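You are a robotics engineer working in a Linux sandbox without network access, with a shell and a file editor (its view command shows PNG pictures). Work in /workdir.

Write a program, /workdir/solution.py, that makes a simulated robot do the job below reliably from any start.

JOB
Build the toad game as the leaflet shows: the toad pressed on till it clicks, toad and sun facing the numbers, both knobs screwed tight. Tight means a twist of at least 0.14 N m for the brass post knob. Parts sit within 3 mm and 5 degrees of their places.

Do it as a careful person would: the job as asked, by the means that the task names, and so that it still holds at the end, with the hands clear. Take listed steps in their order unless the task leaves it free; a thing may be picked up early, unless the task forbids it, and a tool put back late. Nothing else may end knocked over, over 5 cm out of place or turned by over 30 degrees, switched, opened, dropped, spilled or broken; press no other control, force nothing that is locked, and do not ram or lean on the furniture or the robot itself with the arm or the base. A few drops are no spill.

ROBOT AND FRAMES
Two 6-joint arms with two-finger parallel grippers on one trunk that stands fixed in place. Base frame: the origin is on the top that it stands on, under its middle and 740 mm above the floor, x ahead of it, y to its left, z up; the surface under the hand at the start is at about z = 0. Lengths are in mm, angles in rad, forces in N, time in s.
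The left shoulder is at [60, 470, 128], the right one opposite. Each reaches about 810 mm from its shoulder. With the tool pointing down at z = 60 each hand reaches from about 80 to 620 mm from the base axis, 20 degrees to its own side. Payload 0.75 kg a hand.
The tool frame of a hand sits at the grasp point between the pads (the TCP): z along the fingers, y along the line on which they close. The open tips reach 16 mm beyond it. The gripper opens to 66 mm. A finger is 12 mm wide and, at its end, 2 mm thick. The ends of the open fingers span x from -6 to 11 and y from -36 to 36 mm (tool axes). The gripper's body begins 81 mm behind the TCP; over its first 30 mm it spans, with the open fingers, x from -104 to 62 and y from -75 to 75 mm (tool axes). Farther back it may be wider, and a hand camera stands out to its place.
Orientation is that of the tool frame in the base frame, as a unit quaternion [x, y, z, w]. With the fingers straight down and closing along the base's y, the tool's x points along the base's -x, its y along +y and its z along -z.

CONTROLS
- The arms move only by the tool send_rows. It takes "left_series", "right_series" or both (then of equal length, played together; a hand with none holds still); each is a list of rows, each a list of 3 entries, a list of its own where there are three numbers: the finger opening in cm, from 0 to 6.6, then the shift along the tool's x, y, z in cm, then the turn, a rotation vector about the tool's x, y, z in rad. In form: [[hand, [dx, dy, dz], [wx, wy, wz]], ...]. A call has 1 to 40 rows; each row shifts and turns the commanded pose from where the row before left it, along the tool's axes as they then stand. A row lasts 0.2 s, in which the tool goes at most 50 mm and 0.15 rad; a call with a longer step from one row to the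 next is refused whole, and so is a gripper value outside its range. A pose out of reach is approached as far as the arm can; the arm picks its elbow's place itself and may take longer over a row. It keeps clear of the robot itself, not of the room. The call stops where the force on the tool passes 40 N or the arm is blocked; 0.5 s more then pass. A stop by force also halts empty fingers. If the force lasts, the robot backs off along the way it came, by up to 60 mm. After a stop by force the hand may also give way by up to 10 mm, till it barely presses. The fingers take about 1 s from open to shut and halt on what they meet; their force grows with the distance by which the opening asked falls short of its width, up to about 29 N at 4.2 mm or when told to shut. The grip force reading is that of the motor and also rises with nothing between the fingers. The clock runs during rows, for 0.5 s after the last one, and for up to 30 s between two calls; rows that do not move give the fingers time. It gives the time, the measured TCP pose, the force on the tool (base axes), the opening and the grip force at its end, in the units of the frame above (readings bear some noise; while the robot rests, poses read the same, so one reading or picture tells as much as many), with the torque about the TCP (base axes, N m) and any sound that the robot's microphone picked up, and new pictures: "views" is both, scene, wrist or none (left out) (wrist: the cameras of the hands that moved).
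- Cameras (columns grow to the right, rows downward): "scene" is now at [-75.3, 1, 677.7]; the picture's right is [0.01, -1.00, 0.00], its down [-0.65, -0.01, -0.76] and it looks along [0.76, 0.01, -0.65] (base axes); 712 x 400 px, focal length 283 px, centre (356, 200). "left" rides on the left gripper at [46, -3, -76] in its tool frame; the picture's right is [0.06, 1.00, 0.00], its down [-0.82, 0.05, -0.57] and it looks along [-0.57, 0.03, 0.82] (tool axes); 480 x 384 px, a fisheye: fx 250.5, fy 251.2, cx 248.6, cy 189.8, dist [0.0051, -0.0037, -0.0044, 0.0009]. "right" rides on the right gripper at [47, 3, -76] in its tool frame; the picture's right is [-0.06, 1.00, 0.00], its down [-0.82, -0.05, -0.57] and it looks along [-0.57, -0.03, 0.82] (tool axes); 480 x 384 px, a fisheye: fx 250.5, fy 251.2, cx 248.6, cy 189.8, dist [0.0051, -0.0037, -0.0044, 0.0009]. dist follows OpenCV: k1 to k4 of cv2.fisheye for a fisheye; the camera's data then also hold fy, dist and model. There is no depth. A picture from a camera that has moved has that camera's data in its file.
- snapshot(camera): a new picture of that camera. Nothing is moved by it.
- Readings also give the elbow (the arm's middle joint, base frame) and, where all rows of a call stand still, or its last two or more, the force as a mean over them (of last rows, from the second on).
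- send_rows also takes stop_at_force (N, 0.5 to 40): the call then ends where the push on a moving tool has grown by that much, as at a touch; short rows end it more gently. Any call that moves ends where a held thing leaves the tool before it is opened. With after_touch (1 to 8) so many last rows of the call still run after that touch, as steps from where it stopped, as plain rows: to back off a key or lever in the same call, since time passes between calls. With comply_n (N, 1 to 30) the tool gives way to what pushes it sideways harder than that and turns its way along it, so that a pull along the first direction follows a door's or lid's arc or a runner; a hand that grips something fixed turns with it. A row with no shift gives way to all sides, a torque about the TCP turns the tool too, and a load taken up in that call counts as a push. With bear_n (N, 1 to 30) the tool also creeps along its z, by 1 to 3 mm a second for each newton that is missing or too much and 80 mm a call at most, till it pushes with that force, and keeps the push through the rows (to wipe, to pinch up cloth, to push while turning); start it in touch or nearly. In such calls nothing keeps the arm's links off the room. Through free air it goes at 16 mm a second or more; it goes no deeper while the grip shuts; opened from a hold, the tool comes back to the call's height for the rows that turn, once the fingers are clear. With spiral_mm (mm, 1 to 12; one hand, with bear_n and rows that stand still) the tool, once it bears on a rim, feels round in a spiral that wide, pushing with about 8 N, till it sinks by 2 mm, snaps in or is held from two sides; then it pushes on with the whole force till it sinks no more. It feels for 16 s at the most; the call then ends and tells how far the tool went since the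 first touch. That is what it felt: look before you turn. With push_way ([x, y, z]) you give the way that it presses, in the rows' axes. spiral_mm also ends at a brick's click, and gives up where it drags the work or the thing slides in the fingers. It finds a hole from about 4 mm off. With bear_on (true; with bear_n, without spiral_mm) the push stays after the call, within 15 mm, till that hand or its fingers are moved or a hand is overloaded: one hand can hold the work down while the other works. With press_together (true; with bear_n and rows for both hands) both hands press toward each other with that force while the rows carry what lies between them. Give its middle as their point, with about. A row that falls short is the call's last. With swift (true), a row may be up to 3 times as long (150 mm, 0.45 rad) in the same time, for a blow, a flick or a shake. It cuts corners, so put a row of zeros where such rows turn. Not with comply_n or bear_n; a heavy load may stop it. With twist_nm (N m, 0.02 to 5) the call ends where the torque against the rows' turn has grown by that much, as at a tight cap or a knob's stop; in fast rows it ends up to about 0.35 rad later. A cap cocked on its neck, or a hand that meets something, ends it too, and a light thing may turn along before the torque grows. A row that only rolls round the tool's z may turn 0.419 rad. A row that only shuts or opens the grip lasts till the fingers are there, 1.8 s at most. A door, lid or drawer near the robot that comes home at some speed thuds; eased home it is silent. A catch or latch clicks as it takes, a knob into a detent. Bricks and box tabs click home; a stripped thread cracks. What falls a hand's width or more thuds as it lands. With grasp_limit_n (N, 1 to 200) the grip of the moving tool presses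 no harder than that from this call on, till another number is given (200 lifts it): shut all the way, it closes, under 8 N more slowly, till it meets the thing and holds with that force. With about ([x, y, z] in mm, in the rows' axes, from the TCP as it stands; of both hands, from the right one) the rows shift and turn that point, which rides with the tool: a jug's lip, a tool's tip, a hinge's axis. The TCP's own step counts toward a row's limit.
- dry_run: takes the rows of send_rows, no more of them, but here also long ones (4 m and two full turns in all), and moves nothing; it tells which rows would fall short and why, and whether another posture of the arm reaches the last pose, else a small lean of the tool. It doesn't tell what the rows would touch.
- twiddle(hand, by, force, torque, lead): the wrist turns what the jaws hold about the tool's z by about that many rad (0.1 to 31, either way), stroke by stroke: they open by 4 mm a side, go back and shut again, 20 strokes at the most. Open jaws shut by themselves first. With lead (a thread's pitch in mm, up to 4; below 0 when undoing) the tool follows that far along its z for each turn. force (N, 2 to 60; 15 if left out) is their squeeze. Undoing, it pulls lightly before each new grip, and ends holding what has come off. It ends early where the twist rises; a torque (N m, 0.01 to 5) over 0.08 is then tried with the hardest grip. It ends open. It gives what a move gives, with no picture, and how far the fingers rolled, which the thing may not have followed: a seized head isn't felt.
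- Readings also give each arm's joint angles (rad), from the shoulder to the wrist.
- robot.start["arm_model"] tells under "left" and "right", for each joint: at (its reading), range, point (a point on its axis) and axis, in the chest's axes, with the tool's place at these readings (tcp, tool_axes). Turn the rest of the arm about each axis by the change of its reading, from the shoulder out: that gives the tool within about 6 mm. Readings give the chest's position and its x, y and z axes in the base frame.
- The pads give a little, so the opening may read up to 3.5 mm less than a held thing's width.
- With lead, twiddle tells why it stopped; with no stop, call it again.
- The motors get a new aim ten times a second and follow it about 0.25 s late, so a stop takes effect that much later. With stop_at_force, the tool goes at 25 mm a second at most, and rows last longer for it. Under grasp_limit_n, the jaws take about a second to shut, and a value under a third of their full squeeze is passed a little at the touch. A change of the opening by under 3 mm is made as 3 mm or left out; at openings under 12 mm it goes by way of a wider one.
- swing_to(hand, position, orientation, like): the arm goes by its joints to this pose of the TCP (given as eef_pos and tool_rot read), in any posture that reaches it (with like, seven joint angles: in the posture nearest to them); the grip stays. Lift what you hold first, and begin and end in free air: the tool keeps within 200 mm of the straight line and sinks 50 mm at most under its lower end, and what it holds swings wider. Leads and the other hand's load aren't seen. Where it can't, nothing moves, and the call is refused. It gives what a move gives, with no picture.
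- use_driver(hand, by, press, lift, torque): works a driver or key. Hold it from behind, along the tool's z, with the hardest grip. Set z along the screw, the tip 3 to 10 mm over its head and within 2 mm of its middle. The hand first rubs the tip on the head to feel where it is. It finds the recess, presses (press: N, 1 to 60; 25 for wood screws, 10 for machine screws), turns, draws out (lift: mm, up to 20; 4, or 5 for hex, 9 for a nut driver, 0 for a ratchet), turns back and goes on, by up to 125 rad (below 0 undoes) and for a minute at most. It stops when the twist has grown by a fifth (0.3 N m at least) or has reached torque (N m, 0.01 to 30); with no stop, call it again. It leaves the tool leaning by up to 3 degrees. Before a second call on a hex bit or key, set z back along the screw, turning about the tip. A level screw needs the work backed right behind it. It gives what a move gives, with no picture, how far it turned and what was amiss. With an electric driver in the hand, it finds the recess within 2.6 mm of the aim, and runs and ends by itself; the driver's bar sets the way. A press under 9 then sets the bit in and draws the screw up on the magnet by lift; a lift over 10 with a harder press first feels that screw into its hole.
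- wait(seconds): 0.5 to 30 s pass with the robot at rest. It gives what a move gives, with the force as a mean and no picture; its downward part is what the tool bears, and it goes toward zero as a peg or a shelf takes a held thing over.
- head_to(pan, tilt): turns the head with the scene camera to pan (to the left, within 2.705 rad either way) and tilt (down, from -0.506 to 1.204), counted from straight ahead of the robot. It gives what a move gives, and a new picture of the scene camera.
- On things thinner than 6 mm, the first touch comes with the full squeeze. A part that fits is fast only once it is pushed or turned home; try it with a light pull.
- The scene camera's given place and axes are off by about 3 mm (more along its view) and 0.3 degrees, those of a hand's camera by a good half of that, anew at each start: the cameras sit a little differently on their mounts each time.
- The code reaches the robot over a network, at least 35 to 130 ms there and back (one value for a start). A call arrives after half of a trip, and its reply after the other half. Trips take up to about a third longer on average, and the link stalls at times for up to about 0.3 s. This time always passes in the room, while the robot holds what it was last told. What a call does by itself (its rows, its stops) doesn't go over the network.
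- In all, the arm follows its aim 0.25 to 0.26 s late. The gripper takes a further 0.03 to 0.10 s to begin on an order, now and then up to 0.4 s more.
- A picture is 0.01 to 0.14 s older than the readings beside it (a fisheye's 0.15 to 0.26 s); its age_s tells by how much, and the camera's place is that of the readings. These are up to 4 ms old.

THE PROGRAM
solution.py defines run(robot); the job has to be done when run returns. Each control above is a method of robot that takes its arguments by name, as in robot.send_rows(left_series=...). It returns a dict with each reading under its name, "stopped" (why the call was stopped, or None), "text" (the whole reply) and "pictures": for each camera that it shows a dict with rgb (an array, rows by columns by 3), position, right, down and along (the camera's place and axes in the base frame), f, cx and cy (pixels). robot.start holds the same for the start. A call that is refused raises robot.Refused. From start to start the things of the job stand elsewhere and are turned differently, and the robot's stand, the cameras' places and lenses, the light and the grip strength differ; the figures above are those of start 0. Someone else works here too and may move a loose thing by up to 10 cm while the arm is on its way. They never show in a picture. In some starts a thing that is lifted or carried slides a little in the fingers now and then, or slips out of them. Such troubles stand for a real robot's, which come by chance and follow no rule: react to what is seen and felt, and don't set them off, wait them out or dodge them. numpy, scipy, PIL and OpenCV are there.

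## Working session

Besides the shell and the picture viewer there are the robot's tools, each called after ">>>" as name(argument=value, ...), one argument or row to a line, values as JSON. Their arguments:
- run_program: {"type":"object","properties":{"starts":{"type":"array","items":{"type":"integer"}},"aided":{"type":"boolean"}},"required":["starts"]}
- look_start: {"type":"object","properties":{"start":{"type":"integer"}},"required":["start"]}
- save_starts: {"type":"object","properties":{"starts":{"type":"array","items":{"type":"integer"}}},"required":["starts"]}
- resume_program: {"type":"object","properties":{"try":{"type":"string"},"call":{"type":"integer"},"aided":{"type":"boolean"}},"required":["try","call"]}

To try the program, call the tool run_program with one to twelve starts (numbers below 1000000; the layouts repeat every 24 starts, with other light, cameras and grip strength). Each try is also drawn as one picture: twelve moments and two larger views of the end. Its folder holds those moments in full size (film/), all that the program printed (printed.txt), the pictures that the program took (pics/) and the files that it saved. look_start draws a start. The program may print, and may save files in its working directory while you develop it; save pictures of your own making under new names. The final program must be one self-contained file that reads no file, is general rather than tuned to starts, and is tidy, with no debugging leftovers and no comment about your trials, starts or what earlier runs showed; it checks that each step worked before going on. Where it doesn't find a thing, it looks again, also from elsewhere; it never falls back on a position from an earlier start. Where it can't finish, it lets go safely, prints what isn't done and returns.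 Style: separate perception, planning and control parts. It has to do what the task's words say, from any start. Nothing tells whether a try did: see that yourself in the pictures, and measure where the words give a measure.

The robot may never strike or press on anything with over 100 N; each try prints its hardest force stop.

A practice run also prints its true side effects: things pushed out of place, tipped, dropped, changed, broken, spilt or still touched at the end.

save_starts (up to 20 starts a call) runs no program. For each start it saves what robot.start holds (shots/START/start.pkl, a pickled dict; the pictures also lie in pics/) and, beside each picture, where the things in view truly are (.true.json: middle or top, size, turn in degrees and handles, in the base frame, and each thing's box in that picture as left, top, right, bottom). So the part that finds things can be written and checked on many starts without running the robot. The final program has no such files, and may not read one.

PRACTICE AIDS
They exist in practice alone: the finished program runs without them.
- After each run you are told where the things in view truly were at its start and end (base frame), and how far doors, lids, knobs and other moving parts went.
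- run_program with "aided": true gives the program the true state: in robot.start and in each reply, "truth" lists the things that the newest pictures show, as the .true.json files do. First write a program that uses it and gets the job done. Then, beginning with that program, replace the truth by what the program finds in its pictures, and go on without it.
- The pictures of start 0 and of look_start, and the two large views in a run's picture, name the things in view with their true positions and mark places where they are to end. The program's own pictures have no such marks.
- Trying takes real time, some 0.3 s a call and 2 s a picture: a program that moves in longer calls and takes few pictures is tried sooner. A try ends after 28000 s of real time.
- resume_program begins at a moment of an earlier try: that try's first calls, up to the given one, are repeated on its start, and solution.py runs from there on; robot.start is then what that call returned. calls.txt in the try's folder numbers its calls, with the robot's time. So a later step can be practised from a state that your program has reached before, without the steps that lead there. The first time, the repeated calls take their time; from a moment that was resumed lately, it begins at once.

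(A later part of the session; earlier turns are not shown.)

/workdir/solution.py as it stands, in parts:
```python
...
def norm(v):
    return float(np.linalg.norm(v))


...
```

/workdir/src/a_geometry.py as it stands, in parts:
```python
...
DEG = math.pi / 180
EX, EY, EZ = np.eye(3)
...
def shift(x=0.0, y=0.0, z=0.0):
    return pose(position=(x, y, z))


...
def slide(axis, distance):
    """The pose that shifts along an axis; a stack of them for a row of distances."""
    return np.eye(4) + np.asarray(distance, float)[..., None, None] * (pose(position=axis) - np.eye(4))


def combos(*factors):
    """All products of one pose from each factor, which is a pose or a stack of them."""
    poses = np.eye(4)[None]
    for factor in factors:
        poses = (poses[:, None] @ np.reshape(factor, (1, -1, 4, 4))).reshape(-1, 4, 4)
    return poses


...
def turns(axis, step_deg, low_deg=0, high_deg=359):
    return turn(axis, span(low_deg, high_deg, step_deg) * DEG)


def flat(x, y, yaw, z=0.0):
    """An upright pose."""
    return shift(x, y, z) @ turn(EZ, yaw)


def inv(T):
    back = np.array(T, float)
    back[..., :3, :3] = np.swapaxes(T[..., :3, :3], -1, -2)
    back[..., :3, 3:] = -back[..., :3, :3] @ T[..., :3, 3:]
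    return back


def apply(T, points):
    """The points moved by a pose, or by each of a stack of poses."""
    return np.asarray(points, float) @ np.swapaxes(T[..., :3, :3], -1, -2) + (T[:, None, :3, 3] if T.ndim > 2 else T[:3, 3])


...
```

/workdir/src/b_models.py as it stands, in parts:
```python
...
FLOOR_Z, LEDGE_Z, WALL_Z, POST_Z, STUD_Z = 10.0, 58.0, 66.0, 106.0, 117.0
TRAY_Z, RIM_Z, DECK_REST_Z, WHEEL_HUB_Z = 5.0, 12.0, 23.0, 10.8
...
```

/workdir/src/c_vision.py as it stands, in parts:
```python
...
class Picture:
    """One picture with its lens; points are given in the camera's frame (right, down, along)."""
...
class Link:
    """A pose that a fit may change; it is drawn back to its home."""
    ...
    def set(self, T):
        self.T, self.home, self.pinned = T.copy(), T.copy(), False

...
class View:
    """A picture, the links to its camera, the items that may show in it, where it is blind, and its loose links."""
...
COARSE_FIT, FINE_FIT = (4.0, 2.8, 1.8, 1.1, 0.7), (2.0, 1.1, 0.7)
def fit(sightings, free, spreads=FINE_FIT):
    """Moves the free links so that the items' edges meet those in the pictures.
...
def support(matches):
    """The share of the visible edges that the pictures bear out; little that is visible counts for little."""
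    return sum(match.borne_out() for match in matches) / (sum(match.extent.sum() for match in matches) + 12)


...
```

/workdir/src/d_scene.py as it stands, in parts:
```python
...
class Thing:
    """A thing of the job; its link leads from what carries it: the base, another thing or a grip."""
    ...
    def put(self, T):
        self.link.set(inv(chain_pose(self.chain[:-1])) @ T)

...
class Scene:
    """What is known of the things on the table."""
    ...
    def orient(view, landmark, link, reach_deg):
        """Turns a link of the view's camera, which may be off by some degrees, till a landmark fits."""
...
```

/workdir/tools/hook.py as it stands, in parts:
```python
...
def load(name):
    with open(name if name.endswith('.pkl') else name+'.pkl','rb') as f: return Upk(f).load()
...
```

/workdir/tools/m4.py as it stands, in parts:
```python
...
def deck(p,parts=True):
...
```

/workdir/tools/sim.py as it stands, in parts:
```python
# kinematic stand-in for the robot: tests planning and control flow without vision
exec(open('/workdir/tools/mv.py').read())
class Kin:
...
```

```bash
cd /workdir && ls runs/063_start1003 runs/063_start1003/film && cmp solution.py /tmp/final_v1.py && echo same; cat > /tmp/chk.py <<'E'
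import re,sys,math,numpy as np
# true end lines -> misses from the places, in the cabinet's frame (mm, degrees)
PL={'cream sun board':[(0,99,119,0,360)],'red side board':[(122,0,93,90,180),(-122,0,93,90,180)],'pale divider':[(35,0,33,90,180),(-35,0,33,90,180)],
    'green deck':[(0,0,75,0,360)],'yellow paddle wheel':[(0,-45,84,0,180)],'chrome bridge':[(70,-45,84,0,180),(-70,-45,84,0,180)],
    'brass toad':[(0,26.3,95,0,360)],'brass post knob':[(124.6,101,115,0,0),(-124.6,101,115,0,0)]}
for line in open(sys.argv[1]):
    if ':' not in line: continue
    n,rest=line.split(':',1)
    items=[(m[0].strip(),np.array(eval(m[1])),float(m[2])) for m in re.findall(r'([a-z ]+) middle (\[[^\]]*\]), turned (-?[\d.]+)',rest)]
    c=next(i for i in items if 'cabinet' in i[0]); kn=[i[1] for i in items if 'knob' in i[0]]
    a=math.radians(c[2]); R=np.array([[math.cos(a),math.sin(a)],[-math.sin(a),math.cos(a)]]); worst=(0,''); wa=(0,''); cnt={}
    for k,p,t in items:
        if k in PL:
            l=np.r_[R@(p-c[1])[:2],p[2]]; cnt[k.split()[-1]]=cnt.get(k.split()[-1],0)+1
            d,pl=min((np.linalg.norm(l-q[:3]),q) for q in PL[k]); da=abs((t-c[2]-pl[3]+pl[4]/2)%pl[4]-pl[4]/2) if pl[4] else 0
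            worst=max(worst,(round(d,1),k)); wa=max(wa,(da,k))
    print(n,'worst mm',worst,'worst deg',wa,cnt)
E
cat > /tmp/e063.txt <<'E'
1001: toad game cabinet middle [429.0, -54.0, 59.0], turned 91.0 degrees; cream sun board middle [331.0, -56.0, 119.0], turned 91.0 degrees; red side board middle [429.0, 68.0, 93.0], turned -179.0 degrees; red side board middle [431.0, -175.0, 93.0], turned 1.0 degrees; pale divider middle [429.0, -89.0, 33.0], turned 1.0 degrees; green deck middle [430.0, -53.0, 75.0], turned 91.0 degrees; yellow paddle wheel middle [475.0, -50.0, 84.0], turned 90.0 degrees; chrome bridge middle [476.0, -122.0, 84.0], turned 90.0 degrees; chrome bridge middle [475.0, 18.0, 84.0], turned -89.0 degrees; brass toad middle [404.0, -53.0, 95.0], turned 93.0 degrees; brass post knob middle [330.0, -179.0, 115.0], turned -99.0 degrees; brass post knob middle [328.0, 70.0, 115.0], turned 104.0 degrees
1002: toad game cabinet middle [423.0, 43.0, 59.0], turned 91.0 degrees; cream sun board middle [324.0, 40.0, 119.0], turned 91.0 degrees; red side board middle [419.0, 165.0, 93.0], turned -178.0 degrees; red side board middle [426.0, -78.0, 93.0], turned 1.0 degrees; pale divider middle [424.0, 8.0, 33.0], turned -179.0 degrees; green deck middle [423.0, 42.0, 75.0], turned 91.0 degrees; yellow paddle wheel middle [468.0, 43.0, 84.0], turned -89.0 degrees; chrome bridge middle [470.0, -27.0, 84.0], turned 91.0 degrees; chrome bridge middle [466.0, 113.0, 84.0], turned 91.0 degrees; brass toad middle [397.0, 41.0, 95.0], turned 89.0 degrees; brass post knob middle [325.0, -84.0, 115.0], turned -44.0 degrees; brass post knob middle [319.0, 165.0, 115.0], turned -166.0 degrees
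1003: toad game cabinet middle [423.0, -42.0, 59.0], turned 90.0 degrees; cream sun board middle [324.0, -41.0, 119.0], turned 90.0 degrees; red side board middle [424.0, 80.0, 93.0], turned 180.0 degrees; red side board middle [423.0, -164.0, 93.0], turned 0.0 degrees; green deck middle [424.0, -41.0, 75.0], turned 90.0 degrees; yellow paddle wheel middle [469.0, -42.0, 84.0], turned 89.0 degrees; chrome bridge middle [469.0, -111.0, 84.0], turned 89.0 degrees; chrome bridge middle [470.0, 29.0, 84.0], turned 90.0 degrees; brass toad middle [398.0, -41.0, 95.0], turned 92.0 degrees; brass post knob middle [324.0, 83.0, 115.0], turned -139.0 degrees; brass post knob middle [322.0, -166.0, 115.0], turned -149.0 degrees
1004: toad game cabinet middle [427.0, -2.0, 59.0], turned 89.0 degrees; cream sun board middle [328.0, 0.0, 119.0], turned 89.0 degrees; red side board middle [429.0, 120.0, 93.0], turned 179.0 degrees; red side board middle [425.0, -124.0, 93.0], turned -1.0 degrees; green deck middle [427.0, -2.0, 75.0], turned 89.0 degrees; yellow paddle wheel middle [473.0, -2.0, 84.0], turned 89.0 degrees; chrome bridge middle [471.0, -73.0, 84.0], turned 89.0 degrees; chrome bridge middle [473.0, 68.0, 84.0], turned 89.0 degrees; brass toad middle [401.0, -1.0, 95.0], turned 89.0 degrees; brass post knob middle [324.0, -125.0, 115.0], turned 84.0 degrees; brass post knob middle [329.0, 124.0, 115.0], turned 177.0 degrees
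1005: toad game cabinet middle [429.0, 15.0, 59.0], turned 90.0 degrees; cream sun board middle [329.0, 14.0, 119.0], turned 90.0 degrees; red side board middle [428.0, -107.0, 93.0], turned 0.0 degrees; red side board middle [428.0, 137.0, 93.0], turned -180.0 degrees; pale divider middle [429.0, 50.0, 33.0], turned 0.0 degrees; green deck middle [429.0, 16.0, 75.0], turned 90.0 degrees; yellow paddle wheel middle [475.0, 14.0, 84.0], turned -90.0 degrees; chrome bridge middle [474.0, -55.0, 84.0], turned 90.0 degrees; chrome bridge middle [475.0, 86.0, 84.0], turned 90.0 degrees; brass toad middle [403.0, 15.0, 95.0], turned 88.0 degrees; brass post knob middle [328.0, -110.0, 115.0], turned -44.0 degrees; brass post knob middle [328.0, 139.0, 115.0], turned 166.0 degrees
1006: toad game cabinet middle [424.0, -46.0, 59.0], turned 89.0 degrees; cream sun board middle [325.0, -44.0, 119.0], turned 89.0 degrees; red side board middle [426.0, 76.0, 93.0], turned 179.0 degrees; red side board middle [422.0, -167.0, 93.0], turned -1.0 degrees; pale divider middle [425.0, -11.0, 33.0], turned 179.0 degrees; green deck middle [425.0, -45.0, 75.0], turned 89.0 degrees; yellow paddle wheel middle [470.0, -46.0, 84.0], turned -91.0 degrees; chrome bridge middle [469.0, -115.0, 84.0], turned 89.0 degrees; chrome bridge middle [472.0, 24.0, 84.0], turned 89.0 degrees; brass toad middle [399.0, -44.0, 95.0], turned 90.0 degrees; brass post knob middle [321.0, -168.0, 115.0], turned -61.0 degrees; brass post knob middle [326.0, 81.0, 115.0], turned -137.0 degrees
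E
python3 /tmp/chk.py /tmp/e063.txt
```

```text
runs/063_start1003:
calls.txt
film
film.png
pics
printed.txt
solution.py

runs/063_start1003/film:
00_0s.png
01_101s.png
02_196s.png
03_340s.png
04_495s.png
05_764s.png
06_924s.png
07_1072s.png
08_1257s.png
09_1498s.png
10_1740s.png
11_1949s.png
same
1001 worst mm (np.float64(3.4), 'yellow paddle wheel') worst deg (2.0, 'brass toad') {'board': 3, 'divider': 1, 'deck': 1, 'wheel': 1, 'bridge': 2, 'toad': 1, 'knob': 2}
1002 worst mm (np.float64(1.9), 'red side board') worst deg (2.0, 'brass toad') {'board': 3, 'divider': 1, 'deck': 1, 'wheel': 1, 'bridge': 2, 'toad': 1, 'knob': 2}
1003 worst mm (np.float64(2.2), 'chrome bridge') worst deg (2.0, 'brass toad') {'board': 3, 'deck': 1, 'wheel': 1, 'bridge': 2, 'toad': 1, 'knob': 2}
1004 worst mm (np.float64(1.3), 'yellow paddle wheel') worst deg (0.0, 'yellow paddle wheel') {'board': 3, 'deck': 1, 'wheel': 1, 'bridge': 2, 'toad': 1, 'knob': 2}
1005 worst mm (np.float64(1.4), 'yellow paddle wheel') worst deg (2.0, 'brass toad') {'board': 3, 'divider': 1, 'deck': 1, 'wheel': 1, 'bridge': 2, 'toad': 1, 'knob': 2}
1006 worst mm (np.float64(2.2), 'chrome bridge') worst deg (1.0, 'brass toad') {'board': 3, 'divider': 1, 'deck': 1, 'wheel': 1, 'bridge': 2, 'toad': 1, 'knob': 2}
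```

View /workdir/runs/063_start1003/film.png

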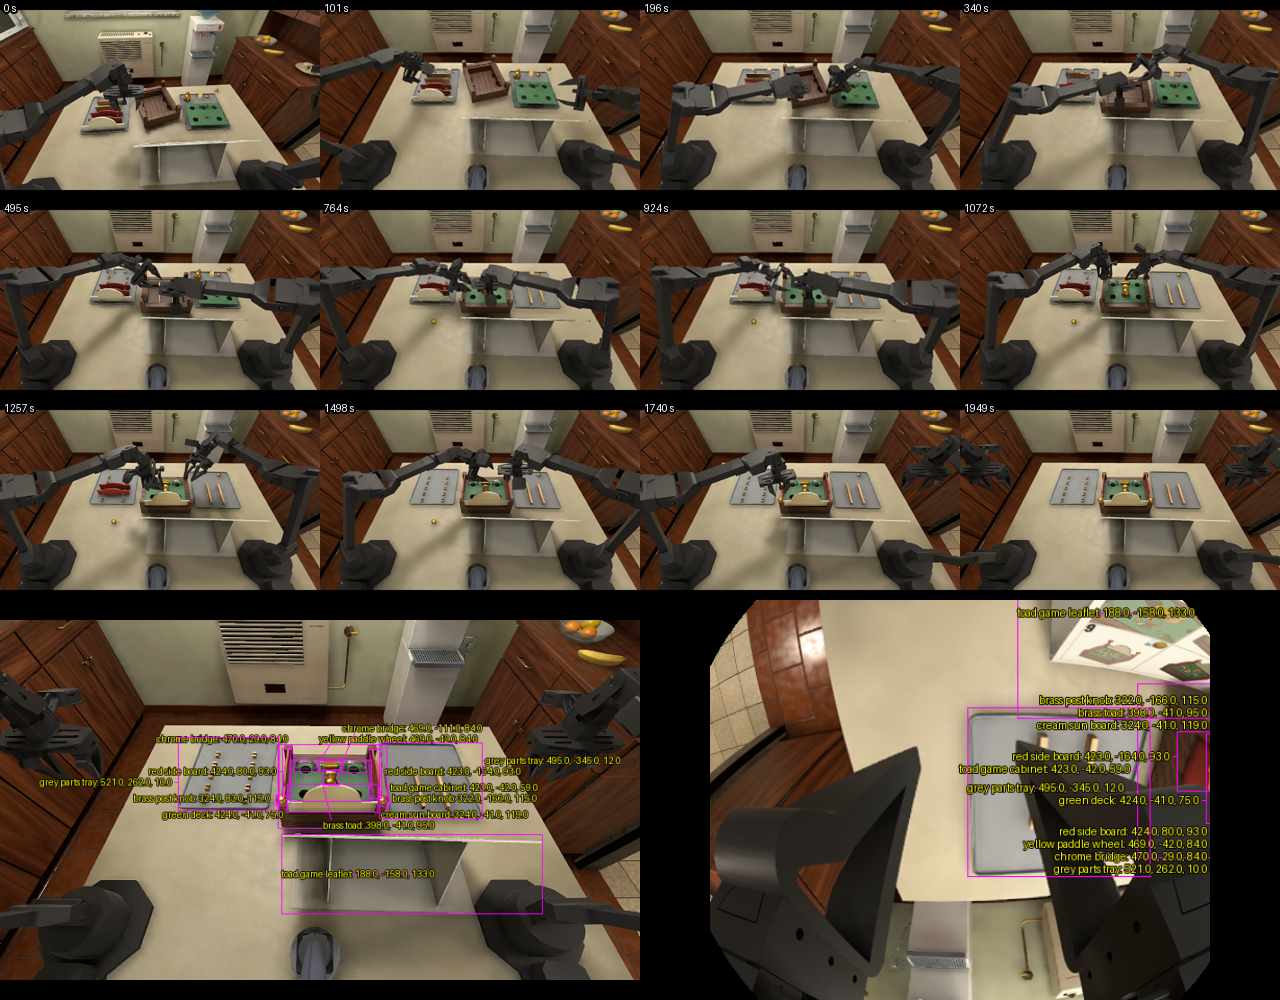

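```bash
cd /workdir && for r in runs/06[12]_*; do echo "== $r"; awk '/===== build_in wheel/{f=1} /===== build_in bridge/{f=0} f' $r/log.txt | grep -E "watch|lowered|true wheel|seat" | tail -6 | cut -c1-175; done 2>&1 | head -110
```

```text
== runs/061_start238
[735 1043 1571] watch x 0.2..0.2 y -0.3..-0.3 z 20.5..20.6 | x 0.8..0.8 y -0.5..-0.4 z 19.8..20.6 [0.82 0.93]
[740 1048 1578] lowered (-0.44 0.09 -1.03 | 0.07 -0.20 -0.06) [ 5.5  4.5 -1. ]
[744 1050 1583] watch x 0.8..0.8 y 0.1..0.1 z 12.7..12.9 | x 0.9..0.9 y -0.1..0.0 z 13.9..14.0 [0.86 0.92]
[749 1055 1590] lowered (1.75 -0.23 -2.90 | -0.21 0.55 -0.05) [ 3.3  1.9 11.3]
[755 1060 1601] watch x -0.7..-0.7 y -0.2..-0.2 z 0.6..1.1 | x -0.6..-0.6 y -0.8..-0.4 z 0.2..0.6 [0.75 0.94]
[755 1060 1603]   true wheel [475.0, -48.0, 84.0] -91.0 9 [71.0, 97.0] believed (481.9 -50.9 73.7 | 12.5 -0.3 -91.0) [480. -51.  84.]
== runs/061_start250
[602 964 1426] watch x 0.5..0.5 y -0.9..-0.7 z 23.8..24.0 | x 0.6..0.6 y -0.7..-0.7 z 23.1..23.3 [0.89 0.96]
[607 970 1432] lowered (-1.33 0.26 0.47 | 0.15 -0.22 -0.24) [0.9 2.7 1.8]
[611 972 1437] watch x -0.7..-0.7 y -0.3..-0.1 z 10.7..10.8 | x -0.9..-0.9 y -0.4..-0.4 z 9.9..9.9 [0.87 0.96]
[616 977 1443] lowered (2.06 0.38 -2.27 | 0.08 0.47 -0.11) [2.5 1.6 5.9]
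[622 982 1452] watch x 0.1..0.1 y -0.5..-0.4 z 0.4..0.8 | x 0.6..0.7 y -0.1..0.2 z 0.6..1.1 [0.62 0.82]
[622 982 1453]   true wheel [470.0, 54.0, 84.0] -91.0 14 [71.0, 97.0] believed (477.8 54.8 73.7 | -15.4 0.5 89.3) [475.  55.  84.]
== runs/061_start252
[552 878 1259] watch x 0.3..0.3 y -0.5..-0.4 z 21.6..21.6 | x 0.3..0.3 y -0.9..-0.8 z 23.1..23.2 [0.8  0.94]
[557 883 1267] lowered (-1.38 0.46 1.89 | 0.04 -0.15 0.21) [3.2 2.7 1.3]
[561 886 1273] watch x -0.3..-0.3 y -0.5..-0.4 z 9.6..9.7 | x -0.4..-0.4 y -0.2..-0.1 z 8.9..8.9 [0.88 0.94]
[565 890 1280] lowered (1.92 0.45 -2.38 | -0.22 0.39 0.03) [0.2 1.1 5.6]
[571 894 1289] watch x 0.5..0.5 y -0.5..-0.4 z 0.4..0.7 | x 1.5..1.5 y -0.8..-0.6 z 0.4..1.2 [0.83 0.95]
[571 894 1290]   true wheel [475.0, 10.0, 84.0] 88.0 11 [71.0, 97.0] believed (472.4 17.4 74.1 | 10.4 1.3 88.9) [474.  18.  85.]
== runs/061_start255
[643 1024 1454] watch x -0.1..-0.1 y -0.4..-0.4 z 22.4..22.5 | x 0.0..0.0 y -0.2..-0.0 z 23.0..23.2 [0.7 0.9]
[648 1029 1459] lowered (0.65 1.16 -0.58 | 0.10 0.16 0.12) [-0.8  0.3  2.4]
[652 1032 1464] watch x -0.4..-0.4 y 1.1..1.2 z 12.7..12.9 | x -0.6..-0.6 y 0.7..0.8 z 11.9..12.4 [0.83 0.92]
[657 1037 1470] lowered (1.12 0.08 -2.88 | 0.37 0.39 0.19) [ 0.9 -1.6  5.6]
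[663 1042 1477] watch x -0.1..-0.1 y -0.0..0.0 z 0.5..0.8 | x -0.4..-0.4 y -0.9..-0.9 z 0.4..0.8 [0.85 0.95]
[663 1042 1478]   true wheel [484.0, 57.0, 84.0] 91.0 85 [72.0, 96.0] believed (476.4 53.6 73.6 | 3.2 -0.5 90.6) [477.  53.  84.]
== runs/061_start258
[554 847 1232] watch x -0.4..-0.4 y -0.0..0.1 z 22.3..22.4 | x -0.5..-0.5 y -0.1..0.1 z 23.9..24.0 [0.82 0.91]
[559 852 1237] lowered (-0.56 -0.95 0.43 | -0.03 0.08 0.30) [0.9 1.2 1.8]
[563 854 1241] watch x 0.1..0.1 y -1.0..-0.8 z 11.3..11.3 | x 0.0..0.0 y -1.0..-0.9 z 10.8..10.8 [0.88 0.92]
[568 858 1247] lowered (1.90 0.04 -3.00 | -0.04 0.02 0.01) [-1.  -1.2  4.7]
[574 863 1254] watch x 0.5..0.5 y -0.0..0.0 z 1.0..1.0 | x 0.1..0.1 y -0.6..-0.6 z 0.5..0.7 [0.84 0.84]
[574 863 1255]   true wheel [470.0, 39.0, 84.0] -89.0 11 [71.0, 97.0] believed (477.3 37.5 73.9 | 12.1 0.0 -89.6) [475.  37.  84.]
== runs/061_start261
[600 861 1218] watch x -0.3..-0.3 y 0.1..0.1 z 23.2..23.3 | x 0.3..0.3 y 0.5..0.6 z 22.8..23.0 [0.89 0.93]
[605 866 1223] lowered (-1.14 -0.75 2.76 | 0.22 -0.21 0.02) [1.8 1.2 1.4]
[609 868 1228] watch x 0.4..0.4 y 0.7..0.8 z 8.9..9.1 | x -0.4..-0.4 y 0.6..0.7 z 8.5..8.8 [0.9  0.93]
[613 872 1233] lowered (2.00 0.39 -2.30 | -0.08 0.61 0.18) [4.1 2.2 9.8]
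[619 876 1244] watch x 0.7..0.7 y -0.5..-0.3 z 0.3..0.8 | x 0.7..0.7 y 0.1..0.3 z 0.5..1.1 [0.85 0.75]
[619 876 1245]   true wheel [480.0, 12.0, 84.0] 89.0 98 [72.0, 96.0] believed (476.6 10.9 74.2 | -12.1 -0.5 88.6) [474.  11.  85.]
== runs/062_start264
[559 864 1298] watch x -0.0..-0.0 y -0.0..0.0 z 21.8..21.8 | x 0.2..0.2 y 0.1..0.1 z 22.5..22.5 [0.89 0.95]
[564 869 1304] lowered (-1.32 -0.01 1.07 | 0.18 -0.25 0.52) [2.6 2.7 1.9]
[568 872 1310] watch x 0.6..0.6 y -0.2..0.1 z 10.3..10.5 | x 0.8..0.8 y -0.5..-0.4 z 9.5..9.7 [0.87 0.95]
[573 876 1318] lowered (1.75 -0.03 -2.52 | 0.19 0.14 0.37) [2.5 1.1 4.2]
[579 882 1331] watch x -0.2..-0.2 y -0.1..0.1 z 0.5..0.6 | x -0.0..-0.0 y 1.3..1.6 z -0.3..0.5 [0.77 0.9 ]
[579 882 1332]   true wheel [477.0, 11.0, 84.0] 90.0 11 [71.0, 97.0] believed (477.5 12.0 72.8 | -4.6 1.3 -90.2) [478.  12.  84.]
== runs/062_start269
[635 974 1622] watch x 0.1..0.1 y 0.6..0.6 z 23.4..23.5 | x -0.0..-0.0 y 0.8..0.8 z 23.8..24.0 [0.82 0.95]
[640 980 1628] lowered (-0.87 1.16 -1.04 | 0.16 0.02 -0.04) [10.9 10.   0.5]
[644 982 1634] watch x 1.3..1.3 y 1.1..1.2 z 12.2..12.2 | x 1.3..1.3 y 1.4..1.5 z 14.1..14.2 [0.84 0.96]
[649 987 1641] lowered (2.29 -0.25 -1.97 | -0.12 0.20 -0.07) [-0.7 -0.6  3.2]
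[655 991 1652] watch x -0.5..-0.5 y -0.2..-0.2 z 0.4..0.6 | x -0.6..-0.6 y 0.3..0.6 z -0.3..-0.2 [0.75 0.93]
[655 991 1653]   true wheel [474.0, 54.0, 84.0] -92.0 6 [72.0, 96.0] believed (474.0 57.0 73.3 | -6.3 0.2 -91.5) [475.  57.  84.]
== runs/062_start275
[540 770 1191] watch x -0.2..-0.2 y -0.4..-0.3 z 21.1..21.1 | x -0.3..-0.3 y -0.6..-0.5 z 21.1..21.5 [0.77 0.94]
[545 775 1199] lowered (-1.26 0.19 1.35 | -0.15 -0.16 -0.06) [2.9 2.  2. ]
[549 777 1204] watch x -0.1..-0.1 y -0.2..-0.1 z 10.1..10.2 | x -0.2..-0.2 y -0.5..-0.5 z 9.4..9.5 [0.87 0.95]
[553 781 1211] lowered (2.32 0.45 -2.42 | -0.18 0.47 -0.09) [3.  1.  7.2]
[559 786 1222] watch x 0.3..0.3 y -0.6..-0.6 z 0.7..1.1 | x 1.0..1.0 y -1.1..-0.5 z 0.3..0.8 [0.79 0.95]
[559 786 1223]   true wheel [476.0, 14.0, 84.0] 91.0 11 [71.0, 97.0] believed (477.9 13.1 73.8 | 9.9 0.9 90.9) [480.  13.  84.]
== runs/062_start282
[633 910 1444] watch x -0.1..-0.1 y -0.1..-0.0 z 21.5..21.6 | x -0.3..-0.3 y -0.0..0.2 z 21.9..22.0 [0.57 0.88]
[638 915 1453] lowered (1.22 0.11 0.37 | -0.22 0.06 0.04) [0.6 0.7 1. ]
[642 918 1459] watch x 0.7..0.7 y -0.2..-0.1 z 10.9..10.9 | x 0.0..0.2 y -0.7..-0.4 z 9.0..13.6 [0.66 0.86]
[649 924 1471] lowered (-2.41 -0.47 -2.61 | -0.03 -0.36 -0.18) [-8.4 -7.9  1.5]
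[655 930 1485] watch x -0.5..-0.5 y 0.4..0.6 z 0.9..1.2 | x -1.1..-1.1 y 0.8..0.9 z 0.4..0.7 [0.74 0.94]
[655 930 1486]   true wheel [471.0, 39.0, 84.0] -90.0 10 [71.0, 97.0] believed (474.0 37.1 73.7 | -9.3 0.4 -90.0) [476.  37.  84.]
== runs/062_start285
[605 876 1398] watch x 0.5..0.5 y -0.3..-0.3 z 22.7..22.8 | x 0.8..0.8 y 0.2..0.5 z 23.0..23.2 [0.82 0.94]
[610 882 1406] lowered (1.22 0.59 0.30 | -0.16 -0.08 0.36) [ 2.2 -2.1  2.6]
[614 884 1412] watch x 1.2..1.2 y -0.8..-0.5 z 12.3..12.4 | x 0.3..0.3 y -1.0..-0.8 z 11.4..11.7 [0.77 0.94]
[619 888 1420] lowered (1.60 -0.31 -2.42 | -0.06 0.09 0.32) [ 1.6 -1.9  4. ]
[625 893 1430] watch x 0.1..0.1 y 0.1..0.4 z 0.4..0.5 | x 0.4..0.4 y 0.4..0.5 z 0.2..0.8 [0.84 0.95]
[625 893 1431]   true wheel [478.0, 12.0, 84.0] -91.0 90 [73.0, 95.0] believed (473.5 13.0 73.6 | 1.0 0.9 -90.9) [473.  13.  84.]
== runs/062_start286
[551 861 1357] watch x 0.4..0.4 y -0.2..-0.0 z 21.7..21.7 | x 0.6..0.6 y -0.1..-0.0 z 22.0..22.1 [0.82 0.91]
[556 867 1366] lowered (-0.09 0.33 -0.27 | -0.02 -0.15 -0.34) [1.2 2.4 1.7]
[560 869 1372] watch x -0.2..-0.2 y -0.5..-0.2 z 12.1..12.3 | x -0.4..-0.4 y -0.1..0.1 z 10.5..11.9 [0.83 0.9 ]
[565 874 1380] lowered (1.36 0.60 -3.03 | -0.13 -0.21 -0.39) [8.1 6.6 0.3]
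[571 880 1390] watch x 0.1..0.1 y -0.8..-0.5 z 0.7..0.9 | x -0.1..0.0 y -2.3..0.4 z 0.8..1.8 [0.42 0.91]
[571 880 1393]   true wheel [473.0, -49.0, 84.0] -91.0 22 [70.0, 98.0] believed (486.0 -51.7 74.5 | -35.1 -1.3 88.8) [480. -52.  83.]
```

```bash
cd /workdir && ls runs/063_start1001/pics | head -8; ls runs/063_start1001/pics | wc -l; cat runs/063_start1001/pics/$(ls runs/063_start1001/pics | grep left.json | sed -n 30p) | head -c 700; echo; cat tools/mv.py | head -60; sed -n 1,75p src/c_vision.py
```

```text
000_left.json
000_left.png
000_right.json
000_right.png
000_scene.json
000_scene.png
001_scene.json
001_scene.png
582
{"position": [320.9, 21.0, 207.8], "right": [-0.9848, 0.1735, 0.004], "down": [0.1392, 0.7765, 0.6145], "along": [0.1035, 0.6057, -0.7889], "f": 250.5, "cx": 248.6, "cy": 189.8, "fy": 251.2, "dist": [0.0051, -0.0037, -0.0044, 0.0009], "model": "fisheye", "age_s": 0.169}
import glob
for _f in sorted(glob.glob('/workdir/src/*.py'))+['/workdir/tools/hook.py']: exec(compile(open(_f).read(),_f,'exec'))
def tool_of(st,h): return pose(Rotation.from_quat(st[h+'_tool_rot']).as_matrix(),st[h+'_eef_pos'])
def onplane(pic,T,px,axis,val):
    r=pic.rays(px)@T[:3,:3].T; t=(val-T[axis,3])/r[...,axis]; return T[:3,3]+t[...,None]*r
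def gridded(pic,s=2,roi=None,gamma=0.5,step=20):
    x0,y0,w,h=roi or (0,0,pic.width,pic.height)
    im=(255*(pic.rgb[y0:y0+h,x0:x0+w,::-1]/255.)**gamma).astype(np.uint8); im=cv2.resize(im,None,fx=s,fy=s,interpolation=cv2.INTER_CUBIC)
    for x in range(-(-x0//step)*step,x0+w,step):
        cv2.putText(im,str(x),(int((x-x0+.5)*s)-10,10),0,0.33,(0,255,255),1)
        for y in range(-(-y0//step)*step,y0+h,step): cv2.circle(im,(int((x-x0+.5)*s),int((y-y0+.5)*s)),1,(0,0,255),-1)
    for y in range(-(-y0//step)*step,y0+h,step): cv2.putText(im,str(y),(0,int((y-y0+.5)*s)+4),0,0.33,(0,255,255),1)
    return im
def rectify(v,T,a,b,axes='xz',at=0.0,s=4,gamma=.7,step=10):
    A,B=np.meshgrid(np.arange(a[0],a[1],1/s),np.arange(b[1],b[0],-1/s)); Q=np.full(A.shape+(3,),float(at)); Q[...,'xyz'.index(axes[0])]=A; Q[...,'xyz'.index(axes[1])]=B
    im=cv2.remap(v.picture.rgb[:,:,::-1].copy(),v.pixels(apply(T,Q)).astype(np.float32),None,cv2.INTER_CUBIC); im=(255*(im/255.)**gamma).astype(np.uint8)
    for x in range(int(np.ceil(a[0]/step))*step,a[1],step):
        for y in range(int(np.ceil(b[0]/step))*step,b[1],step): cv2.circle(im,(int((x-a[0])*s),int((b[1]-y)*s)),2 if x%(5*step)==0 and y%(5*step)==0 else 1,(255,0,0) if x==0 or y==0 else (0,255,0),-1)
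    return im
def zoom(v,thing,size=110,s=3,gamma=.75,lines=True,items=None):
    u=v.pixels(thing.middle if hasattr(thing,'middle') else thing)
    return draw(v,s,gamma,(u[0]-size/2,u[1]-size/2,size,size),(items or [thing]) if lines else [])
def truth_poses(things):
    out=[]
    for t in things:
        k=KN.get(t['name']) or ('board tray' if t['centre'][1]>0 else 'deck tray'); sh=SHAPES[k]; c=t['centre']
        T=flat(c[0],c[1],t['yaw']*DEG,t['foot_top_z'][0])@shift(-sh.centre[0],-sh.centre[1])
        out.append((k,T,t['tilt']))
    return out
def layout(s):
    th={}
    for n in (s%24,s%24+24):
      for f in glob.glob(f'/workdir/shots/{n}/pics/000_*.true.json'):
        for t in json.load(open(f))['things']:
            if not any(k[0]==t['name'] and norm(np.subtract(k[1],t['centre']))<4 for k in th): th[(t['name'],tuple(t['centre']))]=t
    out=truth_poses(th.values()); ks=[o[0] for o in out]; get=lambda k:[o[1] for o in out if o[0]==k][0]
    if 'board tray' not in ks: out.append(('board tray',get('sun board')@shift(0,-122,-5),0))
    if 'deck tray' not in ks: out.append(('deck tray',get('deck')@shift(0,-50,-23),0))
    if 'leaflet' not in ks: out.append(('leaflet',flat(200,0,90*DEG),0))
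    return out
class Fake:
    Refused=Exception
    def __init__(s,n): s.start=pickle.load(open(f'/workdir/shots/{n}/start.pkl','rb'))
    def snapshot(s,camera): return s.start
def bundle(pairs,free,build,Pm,names,spreads,sd=2.0):
    from scipy.spatial import cKDTree
    col={l:6*k for k,l in enumerate(free)}; n=6*len(free); N=n+len(names); P0=dict(Pm)
    stiff=np.concatenate([np.r_[np.broadcast_to(mm,3),np.broadcast_to(dg,3)*DEG] for mm,dg in free.values()])**-2.0
    for sp in spreads:
        sh=build(Pm); Dp=[]
        for k in names:
            Q=dict(Pm); Q[k]+=0.01; s2=build(Q); d,j=cKDTree(s2.point).query(sh.point); dd=(s2.point[j]-sh.point)/0.01; dd[d>0.05]=0; Dp.append(dd)
        Dp=np.array(Dp); H=np.diag(np.r_[stiff,np.full(len(names),sd**-2)]); g=np.r_[stiff*np.concatenate([step_between(l.T,l.home) for l in free]),[(P0[k]-Pm[k])/sd**2 for k in names]]; ee=[]
        for v,it,tag in pairs:
            if tag: it.shape=sh
        for v,it,tag in pairs:
            m=EdgeMatch(v,it)
            if not len(m.points): continue
            m.seek(math.ceil(2.5*sp)); miss,share,local=m.residuals(sp); cam=v.T
            pull=np.einsum('ni,nij->nj',m.normal,v.picture.slopes(local))@cam[:3,:3].T
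# =============================================================================
# PERCEPTION: pictures, and models fitted to their edges and colours
# =============================================================================
# Ranges of log(red / green), log(blue / green) and log(green), each taken relative to the table top.
COLOURS = {
    "wood": ((0.11, 0.62), (-0.6, 0.15), (-4.0, -0.25)), "pale": ((0.06, 0.5), (-0.6, -0.04), (-2.0, 0.4)),
    "red": ((0.5, 2.5), (-0.6, 0.35), (-4.0, 0.0)), "green": ((-1.2, -0.25), (-0.5, 0.15), (-3.0, 0.3)),
    "brass": ((-0.1, 0.45), (-3.0, -0.33), (-2.5, 0.5)), "yellow": ((-0.1, 0.3), (-3.0, -0.38), (-1.6, 0.5)),
    "cream": ((-0.06, 0.12), (-0.25, 0.06), (-1.1, 0.5)), "grey": ((-0.2, 0.0), (0.07, 0.32), (-1.2, 0.2)),
    "chrome": ((-0.25, 0.13), (-0.17, 0.4), (-2.2, 1.5)),
}


class Picture:
    """One picture with its lens; points are given in the camera's frame (right, down, along)."""

    def __init__(self, data):
        self.rgb = np.asarray(data["rgb"])
        self.height, self.width = self.rgb.shape[:2]
        self.focal = np.array([data["f"], data.get("fy", data["f"])], float)
        self.middle = np.array([data["cx"], data["cy"]], float) - 0.5
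        self.lens = np.asarray(data["dist"], float) if data.get("model") == "fisheye" else None
        axes = Rotation.from_matrix(np.c_[data["right"], data["down"], data["along"]]).as_matrix()
        self.reported = pose(axes, data["position"])
        tone = np.sqrt(self.rgb.astype(np.float32) / 255 + 0.02)
        self.tone = cv2.GaussianBlur(tone, (0, 0), 0.6)
        self.white = np.array([190.0, 172.0, 140.0])
        self._maps = {}

    def colour_map(self, colour):
        """How well each pixel fits a colour, from 0 to 1."""
        if colour not in self._maps:
            red, green, blue = np.log((cv2.GaussianBlur(self.rgb.astype(np.float32), (0, 0), 0.7) + 2) / self.white).T
            fits = [np.clip(0.5 + np.minimum(value - low, high - value) / fade, 0, 1)
                    for value, (low, high), fade in zip((red - green, blue - green, green), COLOURS[colour], (0.08, 0.1, 0.3))]
            fits += [self.standing_out().T] if colour == "chrome" else []
            self._maps[colour] = np.ascontiguousarray(np.prod(fits, axis=0).T, np.float32)
        return self._maps[colour]

    def standing_out(self):
        """How far each pixel differs from the ground round it, from 0 to 1."""
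        tone = np.minimum(250 * self.tone, 255).astype(np.uint8)
        differences = [250 * self.tone - 0.5 - cv2.medianBlur(tone, size) for size in (31, 71)]
        contrast = np.max([np.abs(d).mean(2) + 2 * np.abs(d[..., 0] - d[..., 2]) for d in differences], axis=0)
        return cv2.GaussianBlur(np.clip((contrast - 8) / 14, 0, 1), (0, 0), 0.8)

    def edge_maps(self, blur):
        """For eight directions, by how much each pixel is more of an edge than its surroundings."""
        if blur not in self._maps:
            smooth = cv2.GaussianBlur(self.tone, (0, 0), 0.6)
            gx, gy = (cv2.Sobel(smooth, cv2.CV_32F, dx, 1 - dx, scale=1 / 8) for dx in (1, 0))
            xx, xy, yy = (gx * gx).mean(2), (gx * gy).mean(2), (gy * gy).mean(2)
            angle, strength = 0.5 * np.arctan2(2 * xy, xx - yy), (xx + yy) / (xx + yy + 0.015 ** 2)
            layers = [(strength * np.cos(angle - k * math.pi / 8) ** 8).astype(np.float32) for k in range(8)]
            self._maps[blur] = np.array([cv2.GaussianBlur(a, (0, 0), blur) - cv2.GaussianBlur(a, (0, 0), 3 * blur + 2) for a in layers]) * blur
        return self._maps[blur]

    def _bend(self, angle):
        k, square = self.lens, angle * angle
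        return angle * (1 + square * (k[0] + square * (k[1] + square * (k[2] + square * k[3]))))

    def project(self, points):
        if self.lens is None:
            return points[..., :2] / np.maximum(points[..., 2:], 1.0) * self.focal + self.middle
        side = np.maximum(np.hypot(points[..., 0], points[..., 1]), 1e-9)
        bent = self._bend(np.minimum(np.arctan2(side, points[..., 2]), 1.7))
        return points[..., :2] * (bent / side)[..., None] * self.focal + self.middle

    def rays(self, pixels):
        plane = (np.asarray(pixels, float) - self.middle) / self.focal
        if self.lens is None:
            return unit(np.concatenate([plane, np.ones_like(plane[..., :1])], axis=-1))
        bent = np.maximum(np.linalg.norm(plane, axis=-1, keepdims=True), 1e-9)
        angle = bent.copy()
        for _ in range(4):
```

```bash
cd /workdir && cat > /tmp/wh.py <<'E'
exec(open('/workdir/tools/mv.py').read())
run=sys.argv[1]; cx,cy,cyaw=map(float,sys.argv[2:5]); lo,hi=map(int,sys.argv[5:7])
for f in sorted(glob.glob(f'/workdir/runs/{run}/pics/*t.json')):
    n=int(f.split('/')[-1][:3])
    if not lo<=n<=hi: continue
    d=json.load(open(f)); d['rgb']=cv2.imread(f[:-4]+'png')[:,:,::-1].copy(); pic=Picture(d)
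    cab=Thing('cabinet',flat(cx,cy,cyaw*DEG)); deck=Thing('deck',shift(z=LEDGE_Z),cab); toad=Thing('toad',shift(0,30,8),deck); wheel=Thing('wheel',shift(0,-45,14.8),deck)
    loc=apply(inv(pic.reported),wheel.middle)
    if norm(loc)>260 or loc[2]<0.75*norm(loc): continue
    link=Link(np.eye(4)); v=View(pic,[Link(pic.reported),link],[cab,deck,toad,wheel]); sc=Scene(); sc.things=v.items
    best=(0,None)
    for off in [(0,0,0),*itertools.product((-10,10),repeat=3)]:
        link.set(shift(*off)); q=Scene.orient(v,deck,link,7)
        if q>best[0]: best=(q,link.T)
        if q>0.7: break
    link.set(best[1]); fit([(v,deck),(v,cab),(v,toad)],{link:(10,3),deck.link:((1.5,1.5,.1),(.1,.1,.7))},COARSE_FIT)
    P=combos(deck.T,shift(0,-45,14.8),slide(EX,(-2,0,2)),shift(z=WHEEL_HUB_Z),turns(EX,10,0,80),shift(z=-WHEEL_HUB_Z))
    res=[]
    for T in P:
        wheel.put(T); m=fit([(v,wheel)],{wheel.link:((2,.2,.2),(3,.2,.2))},COARSE_FIT[2:]); res.append((support(m),apply(wheel.link.T,wheel.shape.centre)[0]))
    print(f.split('/')[-1][:-5],'%.0f mm deck q %.2f'%(norm(loc),best[0]),'deck in cab',np.round(deck.link.T[:2,3],1),'wheel q %.2f x %.1f'%max(res),flush=True)
E
timeout 550 python3 /tmp/wh.py 063_start1001 432 -54 91 140 290
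```

```text
157_left 128 mm deck q 0.49 deck in cab [-1.   1.1] wheel q 0.40 x 3.5
161_right 151 mm deck q 0.44 deck in cab [-0.9  0.3] wheel q 0.14 x -2.6
165_right 150 mm deck q 0.44 deck in cab [-0.7  0. ] wheel q 0.15 x -3.1
174_left 121 mm deck q 0.44 deck in cab [ 0.8 -0.9] wheel q 0.40 x 2.1
176_right 150 mm deck q 0.45 deck in cab [-0.7  1.8] wheel q 0.15 x -1.6
180_left 122 mm deck q 0.43 deck in cab [ 0.9 -0.6] wheel q 0.42 x 2.4
183_right 150 mm deck q 0.45 deck in cab [-0.6  1.9] wheel q 0.14 x 0.3
190_left 110 mm deck q 0.44 deck in cab [0.7 0.4] wheel q 0.37 x 0.5
192_right 149 mm deck q 0.47 deck in cab [-0.5  1.7] wheel q 0.27 x 4.9
196_left 114 mm deck q 0.43 deck in cab [0.7 0.1] wheel q 0.35 x 1.5
198_right 149 mm deck q 0.47 deck in cab [-0.7  1. ] wheel q 0.24 x 2.9
206_left 105 mm deck q 0.45 deck in cab [1.1 0.2] wheel q 0.42 x 1.6
208_right 149 mm deck q 0.45 deck in cab [-0.7  2.4] wheel q 0.27 x -1.6
213_right 149 mm deck q 0.48 deck in cab [-1.2 -1. ] wheel q 0.22 x 3.4
222_right 149 mm deck q 0.44 deck in cab [-1.1 -1.2] wheel q 0.26 x 2.0
234_right 149 mm deck q 0.47 deck in cab [-0.9 -1.2] wheel q 0.33 x 3.4
278_right 128 mm deck q 0.37 deck in cab [-1.1 -1.3] wheel q 0.32 x -2.5
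282_left 169 mm deck q 0.45 deck in cab [0.7 0.9] wheel q 0.38 x 2.2
286_left 152 mm deck q 0.40 deck in cab [ 1.  -1.1] wheel q 0.21 x -0.0
```

```bash
cd /workdir && python3 - <<'E'
import cv2,glob,numpy as np
fs=sorted(glob.glob('runs/063_start1001/pics/*t.png'))
sel=[f for f in fs if 196<=int(f.split('/')[-1][:3])<=243][::3][:12]
ims=[]
for f in sel:
    im=cv2.resize(cv2.imread(f),(400,320)); cv2.putText(im,f.split('/')[-1][:-4],(4,16),0,0.6,(0,255,0),2); ims.append(im)
while len(ims)%4: ims.append(ims[0]*0)
cv2.imwrite('view/a.png',np.vstack([np.hstack(ims[i:i+4]) for i in range(0,len(ims),4)]))
print(len(fs),fs[-1])
E
```

```text
270 runs/063_start1001/pics/999_left.png
```

```bash
cd /workdir && ls runs/063_start1001/pics | grep png | sed 's/.png//' | sort -n | tr '\n' ' ' | cut -c1-3600
```

```text
000_left 000_right 000_scene 001_scene 003_scene 008_left 014_left 018_left 022_left 026_left 031_right 037_right 041_right 045_right 049_right 053_right 057_left 058_scene 064_left 065_right 073_left 074_right 077_left 078_right 082_left 083_right 086_left 087_right 094_scene 101_left 102_right 110_left 111_right 114_left 115_right 118_left 119_right 123_left 124_right 127_left 128_right 135_scene 136_scene 140_left 144_left 150_left 157_left 161_right 165_right 174_left 176_right 180_left 183_right 190_left 192_right 196_left 198_right 206_left 208_right 211_left 213_right 220_left 222_right 233_left 234_right 235_scene 240_left 244_left 252_left 258_right 261_right 278_right 282_left 286_left 294_left 296_right 302_left 304_right 315_left 317_right 324_left 326_right 329_right 334_left 338_left 341_left 343_right 347_left 350_right 353_left 355_right 362_left 364_right 370_left 372_right 379_left 381_right 390_left 392_right 399_left 401_right 411_left 412_right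 413_scene 418_right 421_right 428_right 433_right 436_left 440_left 449_left 451_right 458_left 460_right 465_left 467_right 473_left 475_right 481_left 483_right 491_left 493_right 501_left 502_right 503_scene 507_right 510_right 519_right 523_right 526_left 541_left 544_left 550_left 554_left 558_right 569_scene 573_right 576_right 584_right 587_right 590_left 594_left 600_left 602_right 609_left 611_right 616_left 618_right 626_left 628_right 635_left 637_right 647_left 648_right 652_right 668_scene 673_right 680_scene 685_right 688_right 696_right 700_right 704_left 707_left 715_left 717_right 721_left 723_right 730_left 732_right 742_left 743_right 744_scene 748_left 751_left 759_left 762_left 766_right 769_scene 773_left 776_right 790_right 793_right 802_right 805_right 809_left 812_left 815_left 817_right 824_left 826_right 834_left 835_right 836_scene 840_left 843_left 848_left 855_left 859_right 862_right 866_left 868_right 876_left 878_right 887_left 888_right 889_scene 893_left 896_left 904_left 909_left 912_right 915_right 923_left 925_right 932_left 934_right 949_left 950_right 951_scene 955_left 958_left 964_left 968_left 971_right 974_right 980_left 982_right 990_left 992_right 999_left 1001_right 1015_left 1016_right 1017_scene 1022_left 1025_left 1032_left 1038_right 1041_right 1053_right 1057_left 1061_left 1064_left 1066_right 1074_left 1076_right 1083_left 1085_right 1099_left 1100_right 1101_scene 1105_left 1108_left 1114_left 1118_left 1122_right 1125_right 1130_left 1132_right 1139_left 1141_right 1154_left 1166_left 1176_left 1184_left 1194_left 1205_left 1213_left 1222_left 1236_left 1251_scene 1255_right 1258_right 1266_right 1269_right 1273_left 1276_left 1279_left 1281_right 1288_left 1290_right 1303_right 1317_right 1326_right 1334_right 1343_right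 1352_right 1360_right 1368_right 1381_right 
```

```bash
cd /workdir && sed -i "s/n=int(f.split('\/')\[-1\]\[:3\])/n=int(f.split('\/')[-1].split('_')[0])/; s/sorted(glob.glob(f'\/workdir\/runs\/{run}\/pics\/\*t.json'))/sorted(glob.glob(f'\/workdir\/runs\/{run}\/pics\/*t.json'),key=lambda f:int(f.split('\/')[-1].split('_')[0]))/" /tmp/wh.py && timeout 570 python3 /tmp/wh.py 063_start1001 432 -54 91 740 1142
```

```text
742_left 141 mm deck q 0.77 deck in cab [ 1.2 -1.2] wheel q 0.81 x 1.9
743_right 142 mm deck q 0.73 deck in cab [ 0.8 -0.9] wheel q 0.80 x 1.7
790_right 211 mm deck q 0.65 deck in cab [ 1.  -0.7] wheel q 0.20 x 2.6
793_right 197 mm deck q 0.62 deck in cab [ 1.  -0.6] wheel q 0.14 x -0.8
802_right 201 mm deck q 0.55 deck in cab [ 1.  -0.8] wheel q 0.14 x -3.0
805_right 138 mm deck q 0.63 deck in cab [ 0.1 -0.7] wheel q 0.79 x 1.9
809_left 231 mm deck q 0.76 deck in cab [ 0.3 -1.1] wheel q 0.70 x 0.8
812_left 165 mm deck q 0.85 deck in cab [ 1. -1.] wheel q 0.76 x 1.5
815_left 165 mm deck q 0.83 deck in cab [ 1. -1.] wheel q 0.78 x 1.4
817_right 128 mm deck q 0.60 deck in cab [ 0.6 -1.1] wheel q 0.77 x 2.0
824_left 165 mm deck q 0.82 deck in cab [ 1.1 -1. ] wheel q 0.74 x 1.6
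826_right 119 mm deck q 0.52 deck in cab [ 0.2 -1.1] wheel q 0.76 x 1.9
834_left 165 mm deck q 0.81 deck in cab [ 1. -1.] wheel q 0.73 x 1.2
835_right 169 mm deck q 0.75 deck in cab [ 0.5 -0.9] wheel q 0.81 x 1.7
855_left 164 mm deck q 0.59 deck in cab [ 0.9 -1. ] wheel q 0.71 x 1.6
859_right 145 mm deck q 0.66 deck in cab [ 1.1 -0.9] wheel q 0.93 x 1.6
862_right 149 mm deck q 0.84 deck in cab [ 1.3 -1.3] wheel q 0.89 x 1.7
866_left 156 mm deck q 0.58 deck in cab [ 1. -1.] wheel q 0.78 x 2.0
868_right 151 mm deck q 0.79 deck in cab [ 1.3 -1.3] wheel q 0.89 x 1.7
876_left 148 mm deck q 0.60 deck in cab [ 1. -1.] wheel q 0.79 x 2.4
878_right 152 mm deck q 0.78 deck in cab [ 1.4 -1.4] wheel q 0.88 x 1.7
887_left 195 mm deck q 0.67 deck in cab [ 0.9 -1.2] wheel q 0.79 x 2.1
888_right 153 mm deck q 0.79 deck in cab [ 1.1 -1.2] wheel q 0.88 x 1.7
912_right 189 mm deck q 0.68 deck in cab [ 0.7 -0.9] wheel q 0.87 x 1.7
923_left 254 mm deck q 0.56 deck in cab [ 1. -1.] wheel q 0.67 x -2.9
932_left 244 mm deck q 0.58 deck in cab [ 0.8 -1.4] wheel q 0.63 x -2.1
949_left 253 mm deck q 0.69 deck in cab [ 1.  -1.3] wheel q 0.76 x 1.6
971_right 138 mm deck q 0.63 deck in cab [ 1.2 -0.9] wheel q 0.48 x 1.4
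974_right 169 mm deck q 0.66 deck in cab [ 2.  -0.6] wheel q 0.79 x 1.5
982_right 171 mm deck q 0.65 deck in cab [1.7 0.1] wheel q 0.81 x 1.6
992_right 172 mm deck q 0.67 deck in cab [1.6 0.2] wheel q 0.81 x 1.7
1001_right 174 mm deck q 0.69 deck in cab [1.7 0.3] wheel q 0.82 x 1.8
1016_right 175 mm deck q 0.70 deck in cab [1.1 0.2] wheel q 0.84 x 1.9
1053_right 212 mm deck q 0.70 deck in cab [ 0.5 -1.3] wheel q 0.82 x 2.7
```

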